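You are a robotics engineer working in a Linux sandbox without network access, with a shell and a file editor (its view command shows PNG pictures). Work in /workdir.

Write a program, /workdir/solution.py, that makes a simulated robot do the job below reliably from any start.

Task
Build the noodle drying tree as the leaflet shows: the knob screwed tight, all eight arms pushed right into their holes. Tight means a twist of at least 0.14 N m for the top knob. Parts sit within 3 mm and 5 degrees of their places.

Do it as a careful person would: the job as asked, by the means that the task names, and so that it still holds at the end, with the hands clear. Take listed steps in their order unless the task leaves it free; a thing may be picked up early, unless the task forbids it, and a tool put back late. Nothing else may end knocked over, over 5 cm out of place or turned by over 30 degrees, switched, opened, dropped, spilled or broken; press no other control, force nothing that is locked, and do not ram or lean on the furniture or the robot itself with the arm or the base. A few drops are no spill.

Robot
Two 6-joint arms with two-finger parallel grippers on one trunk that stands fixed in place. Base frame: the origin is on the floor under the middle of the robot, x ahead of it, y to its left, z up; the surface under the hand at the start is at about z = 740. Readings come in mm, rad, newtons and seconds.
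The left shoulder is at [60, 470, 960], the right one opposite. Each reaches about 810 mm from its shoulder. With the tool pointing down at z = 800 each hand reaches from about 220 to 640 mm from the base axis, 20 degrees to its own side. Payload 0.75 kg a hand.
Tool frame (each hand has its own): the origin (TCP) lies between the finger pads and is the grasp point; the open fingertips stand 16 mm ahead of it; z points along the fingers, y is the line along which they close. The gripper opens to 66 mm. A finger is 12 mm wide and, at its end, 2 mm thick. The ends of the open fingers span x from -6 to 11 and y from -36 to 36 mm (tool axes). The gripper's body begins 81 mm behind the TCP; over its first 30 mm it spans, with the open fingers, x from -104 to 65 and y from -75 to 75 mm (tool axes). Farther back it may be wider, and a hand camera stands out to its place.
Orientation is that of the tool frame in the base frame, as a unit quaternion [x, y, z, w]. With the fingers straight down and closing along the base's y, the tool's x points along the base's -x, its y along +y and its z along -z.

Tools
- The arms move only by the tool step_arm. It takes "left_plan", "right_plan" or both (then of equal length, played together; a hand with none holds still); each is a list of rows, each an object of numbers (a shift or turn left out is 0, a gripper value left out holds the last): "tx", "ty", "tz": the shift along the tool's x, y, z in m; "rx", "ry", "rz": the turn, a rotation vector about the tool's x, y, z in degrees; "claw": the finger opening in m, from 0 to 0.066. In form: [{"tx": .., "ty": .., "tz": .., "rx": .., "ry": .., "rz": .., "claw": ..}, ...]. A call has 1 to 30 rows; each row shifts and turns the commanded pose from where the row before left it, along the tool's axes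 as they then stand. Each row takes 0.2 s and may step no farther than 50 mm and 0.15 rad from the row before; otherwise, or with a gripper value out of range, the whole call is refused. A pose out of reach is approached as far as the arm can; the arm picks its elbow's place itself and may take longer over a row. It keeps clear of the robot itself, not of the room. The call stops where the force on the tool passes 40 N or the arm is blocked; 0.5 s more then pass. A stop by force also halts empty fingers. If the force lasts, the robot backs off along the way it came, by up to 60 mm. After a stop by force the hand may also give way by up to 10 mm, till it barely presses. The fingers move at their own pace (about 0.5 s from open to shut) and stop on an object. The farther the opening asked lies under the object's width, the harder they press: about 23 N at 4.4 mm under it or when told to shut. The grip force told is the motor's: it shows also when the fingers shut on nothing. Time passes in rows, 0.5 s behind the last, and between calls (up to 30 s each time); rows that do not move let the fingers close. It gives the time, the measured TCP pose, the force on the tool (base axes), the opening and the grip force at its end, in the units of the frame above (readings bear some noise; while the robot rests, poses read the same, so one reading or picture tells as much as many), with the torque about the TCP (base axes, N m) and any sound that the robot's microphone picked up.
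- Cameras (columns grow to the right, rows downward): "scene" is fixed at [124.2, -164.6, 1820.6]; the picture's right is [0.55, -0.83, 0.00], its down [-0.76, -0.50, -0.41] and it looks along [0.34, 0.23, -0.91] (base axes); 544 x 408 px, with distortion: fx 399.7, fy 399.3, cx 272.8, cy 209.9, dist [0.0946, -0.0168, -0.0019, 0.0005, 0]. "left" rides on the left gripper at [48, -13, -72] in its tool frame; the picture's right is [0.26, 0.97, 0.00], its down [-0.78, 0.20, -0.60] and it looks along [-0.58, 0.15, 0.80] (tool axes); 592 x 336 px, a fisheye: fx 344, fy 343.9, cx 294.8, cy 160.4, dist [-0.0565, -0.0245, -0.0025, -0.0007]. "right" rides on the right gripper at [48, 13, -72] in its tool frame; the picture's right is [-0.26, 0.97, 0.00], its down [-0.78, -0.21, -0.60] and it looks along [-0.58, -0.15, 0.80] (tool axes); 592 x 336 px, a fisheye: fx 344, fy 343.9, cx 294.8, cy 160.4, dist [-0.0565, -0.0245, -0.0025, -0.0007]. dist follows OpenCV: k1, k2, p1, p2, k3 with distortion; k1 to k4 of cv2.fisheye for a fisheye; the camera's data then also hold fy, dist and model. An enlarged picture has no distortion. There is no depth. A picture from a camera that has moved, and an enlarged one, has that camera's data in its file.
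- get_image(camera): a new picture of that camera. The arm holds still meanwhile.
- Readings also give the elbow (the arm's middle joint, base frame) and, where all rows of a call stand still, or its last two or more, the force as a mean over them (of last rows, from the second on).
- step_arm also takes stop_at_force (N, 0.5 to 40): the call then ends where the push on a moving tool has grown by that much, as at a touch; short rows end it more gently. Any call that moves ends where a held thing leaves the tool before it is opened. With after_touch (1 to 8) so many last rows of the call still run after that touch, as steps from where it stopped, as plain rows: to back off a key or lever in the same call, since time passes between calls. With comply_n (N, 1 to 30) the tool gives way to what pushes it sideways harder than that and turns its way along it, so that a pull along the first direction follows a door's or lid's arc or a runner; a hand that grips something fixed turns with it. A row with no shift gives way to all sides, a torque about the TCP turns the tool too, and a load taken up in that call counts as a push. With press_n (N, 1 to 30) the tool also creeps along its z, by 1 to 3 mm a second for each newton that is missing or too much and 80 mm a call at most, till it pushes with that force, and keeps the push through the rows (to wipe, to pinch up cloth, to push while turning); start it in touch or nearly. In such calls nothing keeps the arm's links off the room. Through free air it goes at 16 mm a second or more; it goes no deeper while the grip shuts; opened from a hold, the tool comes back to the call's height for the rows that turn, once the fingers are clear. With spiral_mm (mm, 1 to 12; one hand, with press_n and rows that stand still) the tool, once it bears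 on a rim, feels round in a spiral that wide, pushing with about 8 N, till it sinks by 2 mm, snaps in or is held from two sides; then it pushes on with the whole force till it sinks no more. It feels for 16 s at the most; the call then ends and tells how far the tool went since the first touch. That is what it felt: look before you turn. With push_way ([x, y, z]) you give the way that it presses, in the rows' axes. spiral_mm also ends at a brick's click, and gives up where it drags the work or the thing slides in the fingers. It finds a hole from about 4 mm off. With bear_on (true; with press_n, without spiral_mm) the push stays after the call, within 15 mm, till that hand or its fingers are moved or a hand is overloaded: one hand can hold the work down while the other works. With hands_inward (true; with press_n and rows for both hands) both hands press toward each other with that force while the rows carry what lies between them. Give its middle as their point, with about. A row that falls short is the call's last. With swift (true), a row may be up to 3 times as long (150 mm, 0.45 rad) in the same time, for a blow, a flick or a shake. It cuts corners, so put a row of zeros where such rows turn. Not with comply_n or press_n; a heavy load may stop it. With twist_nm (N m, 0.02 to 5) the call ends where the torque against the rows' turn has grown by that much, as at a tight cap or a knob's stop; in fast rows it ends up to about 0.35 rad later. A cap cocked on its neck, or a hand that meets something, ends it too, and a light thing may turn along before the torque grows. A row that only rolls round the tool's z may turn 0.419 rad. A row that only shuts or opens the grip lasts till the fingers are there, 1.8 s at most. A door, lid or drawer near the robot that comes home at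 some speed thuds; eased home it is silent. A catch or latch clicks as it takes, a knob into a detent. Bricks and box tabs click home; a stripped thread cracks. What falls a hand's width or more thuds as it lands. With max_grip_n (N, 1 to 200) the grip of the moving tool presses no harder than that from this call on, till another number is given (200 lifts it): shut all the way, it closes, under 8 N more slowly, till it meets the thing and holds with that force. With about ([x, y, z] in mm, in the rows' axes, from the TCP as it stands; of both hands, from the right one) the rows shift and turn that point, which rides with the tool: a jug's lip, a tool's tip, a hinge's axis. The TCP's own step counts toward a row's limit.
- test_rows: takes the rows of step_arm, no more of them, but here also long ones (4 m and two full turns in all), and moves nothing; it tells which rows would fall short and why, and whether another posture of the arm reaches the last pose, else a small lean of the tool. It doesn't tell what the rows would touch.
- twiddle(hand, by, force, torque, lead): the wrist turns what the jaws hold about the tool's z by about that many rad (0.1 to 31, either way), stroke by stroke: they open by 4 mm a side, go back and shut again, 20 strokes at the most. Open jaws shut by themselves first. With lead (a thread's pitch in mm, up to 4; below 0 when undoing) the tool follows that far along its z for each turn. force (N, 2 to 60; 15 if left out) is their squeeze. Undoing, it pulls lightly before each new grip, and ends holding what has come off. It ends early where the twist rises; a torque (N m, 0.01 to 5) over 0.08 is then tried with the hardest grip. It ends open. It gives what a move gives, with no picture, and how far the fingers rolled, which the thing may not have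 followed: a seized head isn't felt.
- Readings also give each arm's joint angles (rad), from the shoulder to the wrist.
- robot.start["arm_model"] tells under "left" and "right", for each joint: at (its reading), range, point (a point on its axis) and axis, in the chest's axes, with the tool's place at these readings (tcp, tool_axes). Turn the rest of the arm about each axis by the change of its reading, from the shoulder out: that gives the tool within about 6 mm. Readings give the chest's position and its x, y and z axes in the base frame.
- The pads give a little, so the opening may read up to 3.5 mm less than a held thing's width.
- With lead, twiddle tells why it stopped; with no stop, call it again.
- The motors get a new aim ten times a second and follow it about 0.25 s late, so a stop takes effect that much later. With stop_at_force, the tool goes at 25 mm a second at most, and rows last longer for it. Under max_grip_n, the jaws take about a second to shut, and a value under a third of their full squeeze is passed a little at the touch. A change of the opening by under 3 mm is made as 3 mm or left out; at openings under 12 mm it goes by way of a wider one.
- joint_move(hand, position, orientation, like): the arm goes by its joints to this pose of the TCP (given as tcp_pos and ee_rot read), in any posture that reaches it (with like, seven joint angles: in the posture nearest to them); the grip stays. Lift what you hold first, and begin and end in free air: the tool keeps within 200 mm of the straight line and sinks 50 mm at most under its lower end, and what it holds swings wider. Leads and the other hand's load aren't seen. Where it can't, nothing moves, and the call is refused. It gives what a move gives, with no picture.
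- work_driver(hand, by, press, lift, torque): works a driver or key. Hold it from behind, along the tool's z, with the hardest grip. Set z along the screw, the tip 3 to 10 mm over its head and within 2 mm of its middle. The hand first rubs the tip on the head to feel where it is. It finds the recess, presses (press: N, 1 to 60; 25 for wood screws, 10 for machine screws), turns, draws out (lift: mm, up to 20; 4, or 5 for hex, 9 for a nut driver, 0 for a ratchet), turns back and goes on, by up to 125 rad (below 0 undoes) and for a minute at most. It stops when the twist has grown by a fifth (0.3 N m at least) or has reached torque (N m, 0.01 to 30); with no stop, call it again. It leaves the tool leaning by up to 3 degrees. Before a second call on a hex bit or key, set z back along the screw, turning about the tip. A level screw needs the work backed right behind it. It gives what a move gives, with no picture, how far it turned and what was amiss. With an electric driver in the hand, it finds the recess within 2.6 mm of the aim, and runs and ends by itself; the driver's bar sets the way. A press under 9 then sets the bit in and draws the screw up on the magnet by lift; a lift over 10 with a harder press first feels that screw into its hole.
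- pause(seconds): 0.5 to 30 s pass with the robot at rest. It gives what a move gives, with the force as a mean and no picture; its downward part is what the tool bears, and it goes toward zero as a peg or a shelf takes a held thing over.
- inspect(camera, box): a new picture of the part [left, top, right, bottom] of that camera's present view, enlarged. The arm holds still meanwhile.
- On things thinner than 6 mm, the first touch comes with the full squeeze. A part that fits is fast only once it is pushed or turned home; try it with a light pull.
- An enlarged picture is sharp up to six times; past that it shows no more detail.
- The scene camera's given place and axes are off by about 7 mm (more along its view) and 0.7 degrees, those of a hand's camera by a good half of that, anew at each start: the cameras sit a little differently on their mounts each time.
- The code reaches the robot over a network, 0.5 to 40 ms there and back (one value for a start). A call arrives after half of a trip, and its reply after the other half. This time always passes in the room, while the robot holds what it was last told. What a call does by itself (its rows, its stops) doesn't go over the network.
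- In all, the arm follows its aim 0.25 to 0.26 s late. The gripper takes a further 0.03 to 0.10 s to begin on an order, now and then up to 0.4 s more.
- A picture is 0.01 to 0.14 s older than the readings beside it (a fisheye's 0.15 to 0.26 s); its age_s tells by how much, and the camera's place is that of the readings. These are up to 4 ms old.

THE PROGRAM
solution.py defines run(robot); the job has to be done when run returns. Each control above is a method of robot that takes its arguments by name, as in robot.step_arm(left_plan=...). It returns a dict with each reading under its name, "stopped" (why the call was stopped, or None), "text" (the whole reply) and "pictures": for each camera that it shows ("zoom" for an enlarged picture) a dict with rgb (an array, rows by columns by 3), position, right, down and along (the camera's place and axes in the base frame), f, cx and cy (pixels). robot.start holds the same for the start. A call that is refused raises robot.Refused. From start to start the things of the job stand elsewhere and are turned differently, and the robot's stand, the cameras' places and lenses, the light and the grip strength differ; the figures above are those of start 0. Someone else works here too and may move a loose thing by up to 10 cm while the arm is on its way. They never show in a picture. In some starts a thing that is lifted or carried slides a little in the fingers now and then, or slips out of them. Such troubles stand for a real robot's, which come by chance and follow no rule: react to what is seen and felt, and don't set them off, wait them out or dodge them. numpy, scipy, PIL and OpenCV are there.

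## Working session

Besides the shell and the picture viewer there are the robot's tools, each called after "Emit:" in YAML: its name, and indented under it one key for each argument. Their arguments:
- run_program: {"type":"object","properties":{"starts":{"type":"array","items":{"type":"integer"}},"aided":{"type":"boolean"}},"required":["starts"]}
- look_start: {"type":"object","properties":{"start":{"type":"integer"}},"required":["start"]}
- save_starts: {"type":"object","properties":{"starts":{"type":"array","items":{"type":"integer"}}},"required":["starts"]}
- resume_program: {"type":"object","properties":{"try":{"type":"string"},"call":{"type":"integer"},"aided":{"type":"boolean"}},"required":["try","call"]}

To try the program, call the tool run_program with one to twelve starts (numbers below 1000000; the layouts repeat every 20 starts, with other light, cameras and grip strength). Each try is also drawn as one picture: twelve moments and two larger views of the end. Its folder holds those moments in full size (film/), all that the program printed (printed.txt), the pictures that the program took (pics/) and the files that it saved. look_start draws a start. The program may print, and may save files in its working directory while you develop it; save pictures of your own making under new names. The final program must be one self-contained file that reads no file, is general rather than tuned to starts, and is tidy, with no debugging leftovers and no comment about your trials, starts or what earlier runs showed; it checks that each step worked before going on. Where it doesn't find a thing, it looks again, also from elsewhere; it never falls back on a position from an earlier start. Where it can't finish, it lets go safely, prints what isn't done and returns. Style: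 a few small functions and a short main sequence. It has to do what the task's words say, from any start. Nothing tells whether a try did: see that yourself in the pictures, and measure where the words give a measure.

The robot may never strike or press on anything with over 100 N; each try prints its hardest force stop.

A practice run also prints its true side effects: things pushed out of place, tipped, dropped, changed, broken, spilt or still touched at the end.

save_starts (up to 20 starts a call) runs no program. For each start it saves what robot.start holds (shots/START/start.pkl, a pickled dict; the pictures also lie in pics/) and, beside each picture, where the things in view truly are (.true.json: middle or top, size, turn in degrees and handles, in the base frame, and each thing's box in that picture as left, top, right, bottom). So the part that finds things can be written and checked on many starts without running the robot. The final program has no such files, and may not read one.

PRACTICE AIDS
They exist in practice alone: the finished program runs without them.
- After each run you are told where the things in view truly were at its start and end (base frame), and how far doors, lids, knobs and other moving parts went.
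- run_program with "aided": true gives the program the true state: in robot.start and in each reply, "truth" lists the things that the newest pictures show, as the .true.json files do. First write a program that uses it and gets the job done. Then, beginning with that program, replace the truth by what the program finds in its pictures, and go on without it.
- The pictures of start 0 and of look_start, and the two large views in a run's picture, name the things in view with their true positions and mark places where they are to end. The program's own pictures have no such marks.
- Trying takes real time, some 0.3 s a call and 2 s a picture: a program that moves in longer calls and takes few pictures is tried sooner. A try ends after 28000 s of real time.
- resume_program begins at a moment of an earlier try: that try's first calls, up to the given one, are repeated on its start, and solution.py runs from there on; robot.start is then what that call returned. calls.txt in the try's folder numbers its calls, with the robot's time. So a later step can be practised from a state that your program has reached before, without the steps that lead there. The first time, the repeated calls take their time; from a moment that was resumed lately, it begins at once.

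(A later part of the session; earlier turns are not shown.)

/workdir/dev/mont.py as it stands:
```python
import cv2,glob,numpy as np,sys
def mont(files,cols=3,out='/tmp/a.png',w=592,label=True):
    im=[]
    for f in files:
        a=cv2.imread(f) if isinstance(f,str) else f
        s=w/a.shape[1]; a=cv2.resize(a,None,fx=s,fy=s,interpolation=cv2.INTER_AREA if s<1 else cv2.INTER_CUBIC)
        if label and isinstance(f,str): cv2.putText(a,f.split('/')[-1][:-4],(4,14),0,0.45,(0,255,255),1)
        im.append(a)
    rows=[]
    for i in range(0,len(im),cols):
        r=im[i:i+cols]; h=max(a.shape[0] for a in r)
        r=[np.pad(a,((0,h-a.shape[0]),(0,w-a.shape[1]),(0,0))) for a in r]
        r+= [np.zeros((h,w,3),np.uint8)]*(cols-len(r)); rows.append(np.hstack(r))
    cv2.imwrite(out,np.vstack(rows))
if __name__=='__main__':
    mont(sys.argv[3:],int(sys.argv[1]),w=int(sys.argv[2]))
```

```bash
cd /workdir && awk '$1>=198 && $1<=256' runs/098_start66/moves.txt | cut -c1-200; ls runs/098_start66/dbg | awk '$1+0>200 && $1+0<290'; ls runs/098_start66/film; python3 dev/mont.py 3 600 runs/098_start66/dbg/02[12]*sight.jpg runs/098_start66/film/0[67]*
```

```text
199 l set_gap 48 -> 48.0 moved [-0.1  0.   0.1] F [ 4.2 -1.8 -0.7]
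201 l take>come_up>travel len 70.9 miss [ 0.6 -0.8  1.3] 0.3 dq [ 0.12 -0.08 -0.1  -0.78  0.06  1.05] F [12.8 -4.5 -4.4] gap 48.0
203 l take>come_up>travel len 39.5 miss [0.8 0.1 1. ] 0.3 dq [ 0.09 -0.16 -0.14  0.33  0.42 -0.38] F [-9.5  1.7  4.4] gap 48.0
206 l take>close_on>glide len 28.0 miss [-0.1  0.3  0.3] 0.2 dq [-0.03 -0.03  0.07  0.05 -0.14 -0.18] F [-9.   1.4  4.5] gap 48.0
207 l take>close_on>glide len 23.3 miss [ 0.5 -0.3  1.3] 0.3 dq [ 0.08 -0.09 -0.02  0.28 -0.07 -0.34] F [-9.8  2.4  5.3] gap 48.0
208 l take>close_on>settle len 2.8 miss [ 0.1  0.  -0.3] 0.2 dq [ 0.08  0.05 -0.01  0.41 -0.01 -0.43] F [-6.2  1.5 -3.4] gap 48.0
209 l set_gap 0 -> 28.9 moved [ 0.5 -0.5  0.5] F [-4.4  0.1  0.5]
210 l fetch>pick>glide len 50.0 miss [-0.3 -0.1  0.6] 0.4 dq [-0.03 -0.07  0.12 -0.14 -0.24 -0.23] F [10.4 -1.4 -9.9] gap 28.9
212 l seat_part>carry>travel len 22.5 miss [-0.3  0.   0.3] 0.3 dq [ 0.07 -0.05  0.18  1.29 -0.31 -1.01] F [-11.6   3.4   2.9] gap 28.9
215 l seat_part>carry>travel len 399.1 miss [0.5 1.4 0.5] 0.5 dq [-0.09 -0.18 -0.05 -0.42  0.06 -0.13] F [ 5.  -3.3  0.9] gap 28.9
216 l seat_part>carry>glide len 4.7 miss [ 0.7 -0.1 -2.3] 0.4 dq [ 0.03  0.17 -0.05 -0.39 -0.13 -0.05] F [-2.5  3.2  2.3] gap 28.9
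220 r sight>watch>travel len 655.4 miss [ 0.7 -1.9  2.4] 0.4 dq [ 0.08 -0.51  0.38  0.37 -0.02  0.03] F [-15.7 -13.2  -7.7] gap 65.9
224 r sight>watch>travel len 127.4 miss [0.3 1.6 3.6] 0.4 dq [-0.02  0.02 -0.57 -0.06  0.15 -0.08] F [3.8 8.2 5.7] gap 65.9
229 l enter>close_in>settle len 5.0 miss [ 1.2 -0.3 -0.8] 0.5 dq [ 0.03  0.15 -0.42 -0.42 -0.1  -0.05] F [ 20.4 -10.6   1.1] gap 28.9
230 l enter>close_in>settle len 1.6 miss [0.1 0.3 0.1] 0.1 dq [-0.01  0.01 -0.08 -0.07  0.09  0.03] F [ 2.8 -1.8 -1.7] gap 28.9
231 l seat_part>enter>glide len 16.6 miss [-1.5  1.4 10.5] 1.4 dq [ 0.01 -1.08 -0.46 -0.08  0.41 -0.01] F [15.2 -7.2  6.8] gap 28.5
232 l enter>close_in>settle len 12.9 miss [-1.2 -0.9 10.7] 2.0 dq [-0.08 -0.95  0.03  1.2  -0.03 -0.65] F [-11.7   6.8   8.6] gap 28.5
233 l enter>close_in>settle len 10.9 miss [0.8 0.7 7.4] 1.9 dq [-0.41 -0.65  0.31  1.29 -0.08 -0.77] F [15.1 -4.9 12.5] gap 28.1
234 l enter>close_in>settle len 7.6 miss [0.3 1.1 7.9] 1.6 dq [-0.3  -0.95  0.3   0.63 -0.19 -0.67] F [-12.7   7.3   6.1] gap 28.1
235 l enter>close_in>settle len 8.0 miss [0.  0.8 7.5] 1.3 dq [-0.2  -0.62 -0.18  0.63  0.21 -0.42] F [ 3.2  0.9 13.9] gap 28.1
236 l enter>close_in>settle len 7.6 miss [ 1.4  1.2 -0.7] 0.1 dq [-0.18  0.3  -0.35 -0.02  0.32 -0.01] F [-5.7  6.9  7.5] gap 27.7
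237 l enter>close_in>settle len 1.6 miss [0.8 0.3 1. ] 0.4 dq [-0.14 -0.05 -0.01  0.22 -0.05  0.25] F [1.6 3.2 2.6] gap 27.3
238 l enter>close_in>settle len 7.6 miss [2.2 1.2 2. ] 0.7 dq [-0.19 -0.15 -0.47 -0.35 -0.03  0.36] F [12.  -1.  10.4] gap 26.9
239 l seat_part>enter>glide len 7.9 miss [1.1 0.4 2.2] 1.0 dq [-0.3  -0.4   0.57  0.61 -0.47 -0.33] F [ 9.7  3.  13.9] gap 26.9
242 r seat_part>park>travel len 680.9 miss [ 1.2 -0.8 -1.7] 0.4 dq [ 0.11  0.52 -0.07 -0.21 -0.17  0.37] F [ 4.4 -3.8 -0.2] gap 65.9
243 l seat_part>lower>glide len 30.1 miss [-3.1 -0.5 -1.5] 1.2 dq [ 0.33 -0.08  0.38 -0.31  0.07  0.88] F [ 5.3 -3.3  0.1] gap 0.0
245 l set_gap 44 -> 44.1 moved [ 0.  -0.   0.1] F [-0.2 -1.1 -0.7]
246 l recover>let_go>glide len 45.0 miss [-0.3 -0.5 -3.4] 0.6 dq [ 0.01  0.18  0.52  0.12 -0.3   0.02] F [-18.5   6.4  -2.8] gap 44.1
249 l locate_base>watch>travel len 156.1 miss [ 1.4 -0.7  0.1] 0.2 dq [ 0.01  0.21 -0.3  -0.15 -0.    0.12] F [ 5.2 -3.4  0.6] gap 44.1
250 l set_gap 66 -> 65.9 moved [-0.7 -0.2 -0.1] F [ 6.8 -5.7  2. ]
254 l sweep>watch>travel len 152.6 miss [-0.7  0.1  0.6] 0.3 dq [ 0.15 -0.15  0.08 -0.11 -0.02  0.4 ] F [-5.5 11.9 -4.6] gap 65.9
0205_0_take.jpg
0228_0_sight.jpg
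0228_1_sight.jpg
0228_2_sight.jpg
0252_0_locate_base.jpg
0280_0_see_on_post.jpg
0284_0_locate_base.jpg
00_0s.png
01_28s.png
02_53s.png
03_102s.png
04_129s.png
05_168s.png
06_230s.png
07_288s.png
08_357s.png
09_504s.png
10_623s.png
11_757s.png
```

View /tmp/a.png

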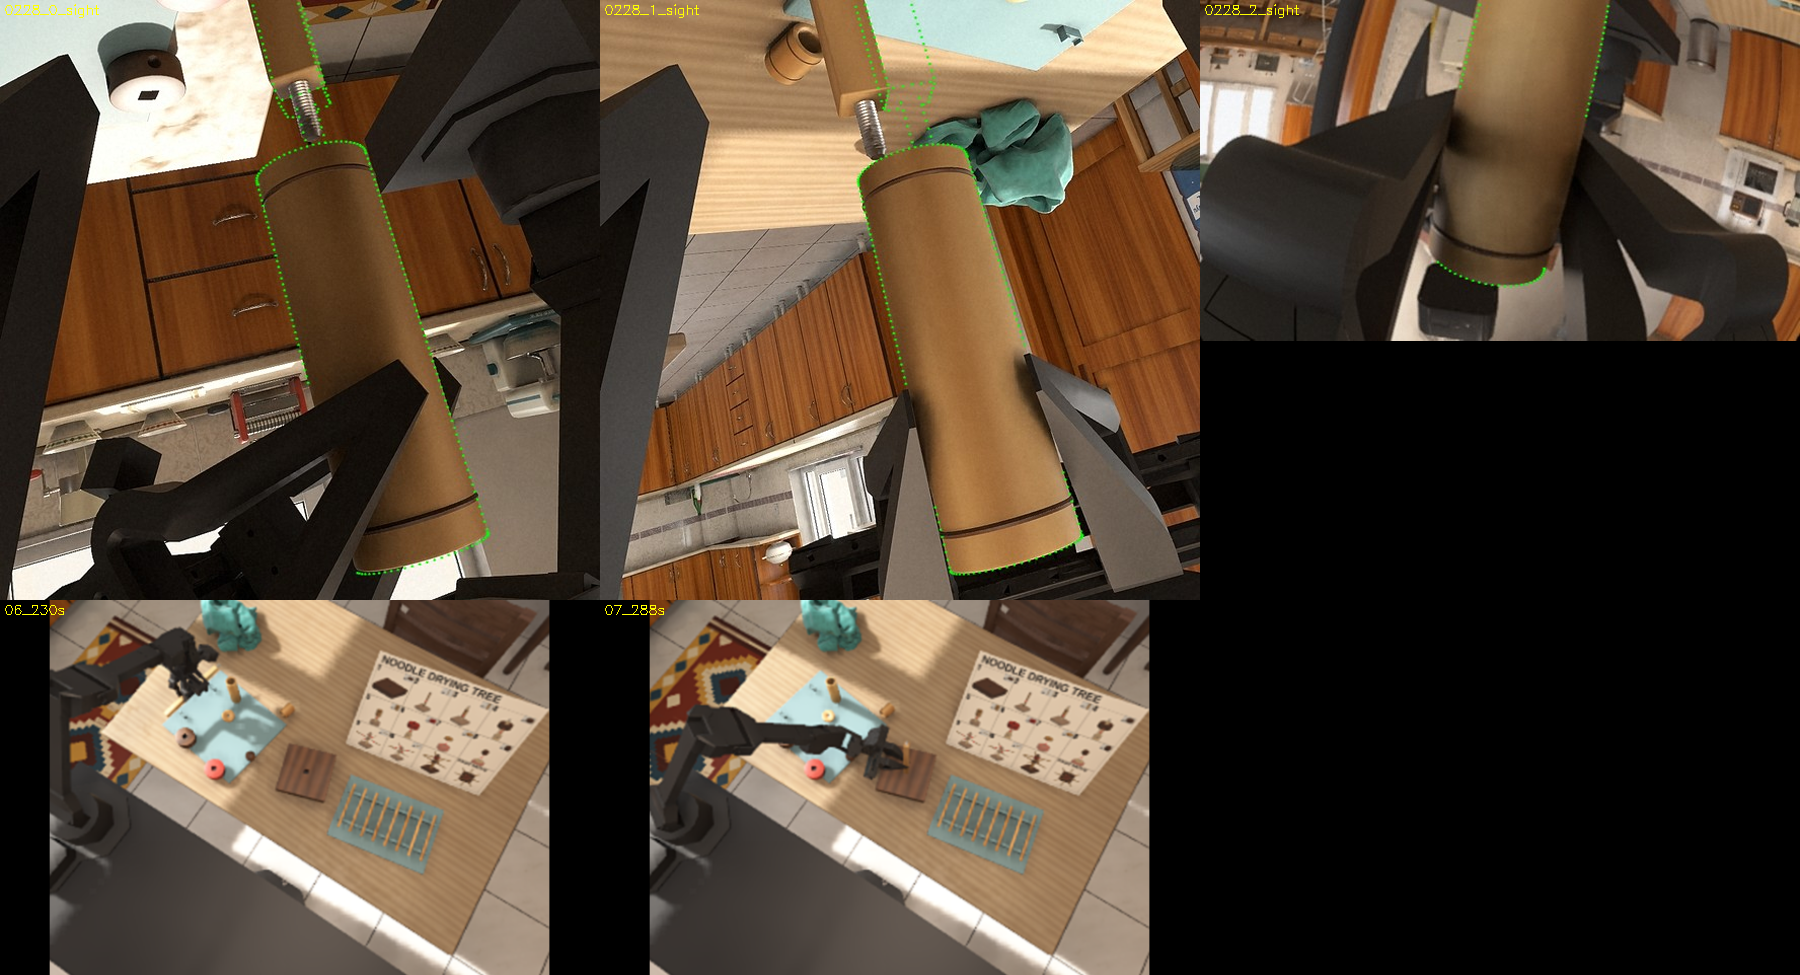

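```bash
cd /workdir && sed -n '/CHECKPOINT 2/,/Trying again: the long/p' runs/098_start66/log.txt | cut -c1-220; awk '$1>=160 && $1<=190' runs/098_start66/moves.txt | cut -c1-200;  python3 dev/mont.py 2 800 runs/098_start66/dbg/018*locate_base.jpg runs/098_start66/dbg/0252*.jpg runs/098_start66/dbg/0284*.jpg
```

```text
CHECKPOINT 2 at call 159 t=305 cpu=38
       fit locate_base base 0.57 d [ 0.73 -0.08 -0.02] [-0.22  0.04 -0.  ]
[163 t310 c39] base [510.59  64.91 755.98] z[0. 0. 1.] yaw 16.5  | TRUE base [504.0, 71.0, 756.0] y-163.0 t0 [740.0, 772.0]
     spot [-130   40    0] []
[163 t310 c39] take post left lean 68 h -42 open 30 at [510.59  64.91 862.48]
       fit take post 0.67 d [-2.25  1.61 -2.87] [0.02 0.05 1.48]
     gap 12.9 miss [0.08 0.   0.8 ] [-0.52  0.64  0.08]
       fit locate_base base 0.52 d [0.16 2.26 0.35] [-0.34 -0.37  4.25]
[186 t351 c40] base [384.04 109.93 756.33] z[-0.  0.  1.] yaw 20.8  | TRUE base [380.0, 106.0, 756.0] y-158.0 t0 [740.0, 772.0]
     spot [0 0 0] []
CHECKPOINT 3 at call 186 t=351 cpu=40
[198 t372 c41] locate long sleeve [609.54 386.58 798.18] z[-0.  0.  1.] yaw 0.0  | TRUE long sleeve [598.0, 394.0, 798.0] y-136.0 t0 [748.0, 848.0]
[198 t372 c42] take long sleeve left lean 65 h 24 open 48 at [609.54 386.58 798.18]
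       fit take long sleeve 0.80 d [-1.12  0.23 -0.68] [-0.06 -0.02  0.  ]
     gap 28.9 miss [-0.59 -0.   -0.42] [-0.35  1.14 -0.02]
       fit sight base 0.00 d [-1.78  3.45 -1.71] [0.   0.   0.22] | long sleeve 0.76 d [ 0.24 -0.52  0.21] [ 0.66 -0.08  0.01]
Trying again: the left arm fell short: stopped in row 7 (left hand): the held thing left the tool; the commanded pose is now the measured one.
     at counted>mount>seat_part>lower>glide>follow>follow>play>play
       fit locate_base base 0.46 d [ 2.16 -3.38  0.55] [-0.43 -0.35 -0.37]
[252 t473 c44] sweep [382.27 113.38 754.62]
[276 t502 c45] base [386.1  101.7  757.27] z[0. 0. 1.] yaw 20.6  | TRUE base [380.0, 106.0, 756.0] y-158.0 t0 [740.0, 772.0]
       fit see_on_post base 0.73 d [0.15 0.32 0.  ] [-0.  -0.   0.2] | long sleeve 0.11 d [0.14 0.3  2.17] [ 0.   -0.    0.09]
       fit see_on_post base 0.76 d [-0.44  1.03  0.  ] [ 0.   -0.    0.23] | long sleeve 0.13 d [0.13 1.59 1.22] [ 0.   -0.    0.17]
Trying again: the long sleeve or the tree is not seen where it should be.
161 l locate_base>watch>travel len 131.5 miss [-0.4 -0.9  0.1] 0.1 dq [ 0.06 -0.01 -0.    0.12 -0.07  0.09] F [-12.3   9.6  -3.9] gap 65.9
164 l set_gap 30 -> 30.0 moved [0.1 0.2 0.1] F [-9.7  7.5 -3.8]
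166 l take>come_up>travel len 201.6 miss [-0.1 -0.1  0.3] 0.2 dq [-0.04 -0.06  0.09  0.27 -0.21 -0.32] F [ 1.3 -2.3  5. ] gap 30.0
168 l take>come_up>travel len 144.6 miss [ 0.1 -0.7  1.2] 0.2 dq [ 0.13 -0.23 -0.06 -0.26  0.39  0.34] F [-9.7  5.1  4.3] gap 30.0
171 l take>close_on>glide len 28.2 miss [0.5 0.  0.3] 0.2 dq [ 0.02 -0.05 -0.03  0.04  0.16 -0.17] F [-9.4  6.   5.5] gap 30.0
172 l take>close_on>glide len 23.0 miss [ 1.4 -0.3  0.3] 0.5 dq [ 0.05  0.04 -0.17  0.31  0.27 -0.49] F [-9.5  7.5  5.4] gap 30.0
173 l take>close_on>settle len 2.6 miss [ 0.5  0.5 -0.2] 0.2 dq [-0.12  0.03 -0.16 -0.52  0.02  0.25] F [-3.4  3.2 -1.3] gap 30.0
174 l set_gap 0 -> 12.9 moved [-0.8 -1.1 -0.4] F [-2.3  2.8 -0.1]
175 l move_tree>drag>glide len 136.0 miss [12.1  4.8  2.1] 2.2 dq [-0.88 -0.03 -0.47  1.52  0.4  -0.58] F [16.4 -2.7 -7.7] gap 12.9
176 l move_tree>drag>glide len 26.1 miss [15.4  7.6  2.9] 2.7 dq [-1.4  -0.22 -0.4   1.49  0.47 -0.69] F [ 15.7  -0.3 -13.5] gap 12.9
178 l set_gap 26 -> 25.7 moved [ 0.3 -0.1  0.4] F [-3.1  0.9 -0.8]
179 l drag>let_go>glide len 45.0 miss [ 1.9 -1.6  5.2] 0.8 dq [ 0.1  -0.6  -0.18  0.19  0.06 -0.1 ] F [ 6.4 -5.2 -8.3] gap 25.7
181 l locate_base>watch>travel len 107.6 miss [ 2.  -0.5  2.2] 0.4 dq [ 0.05 -0.1  -0.28  1.21  0.17 -1.21] F [ 2.5  3.1 -7.3] gap 25.7
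183 l locate_base>watch>travel len 164.4 miss [-0.7 -1.2  1.1] 0.4 dq [ 0.43 -0.12 -0.11 -0.36  0.    0.43] F [ 0.9  0.6 -6.8] gap 25.7
184 l set_gap 66 -> 65.9 moved [-0.6 -1.   1.8] F [ 4.8 -4.6 -3.6]
188 l locate>watch>travel len 307.4 miss [ 0.5 -0.2 -0.3] 0.3 dq [ 0.11  0.01  0.01 -0.2  -0.2   0.22] F [-13.6   0.6  -1.5] gap 65.9
```

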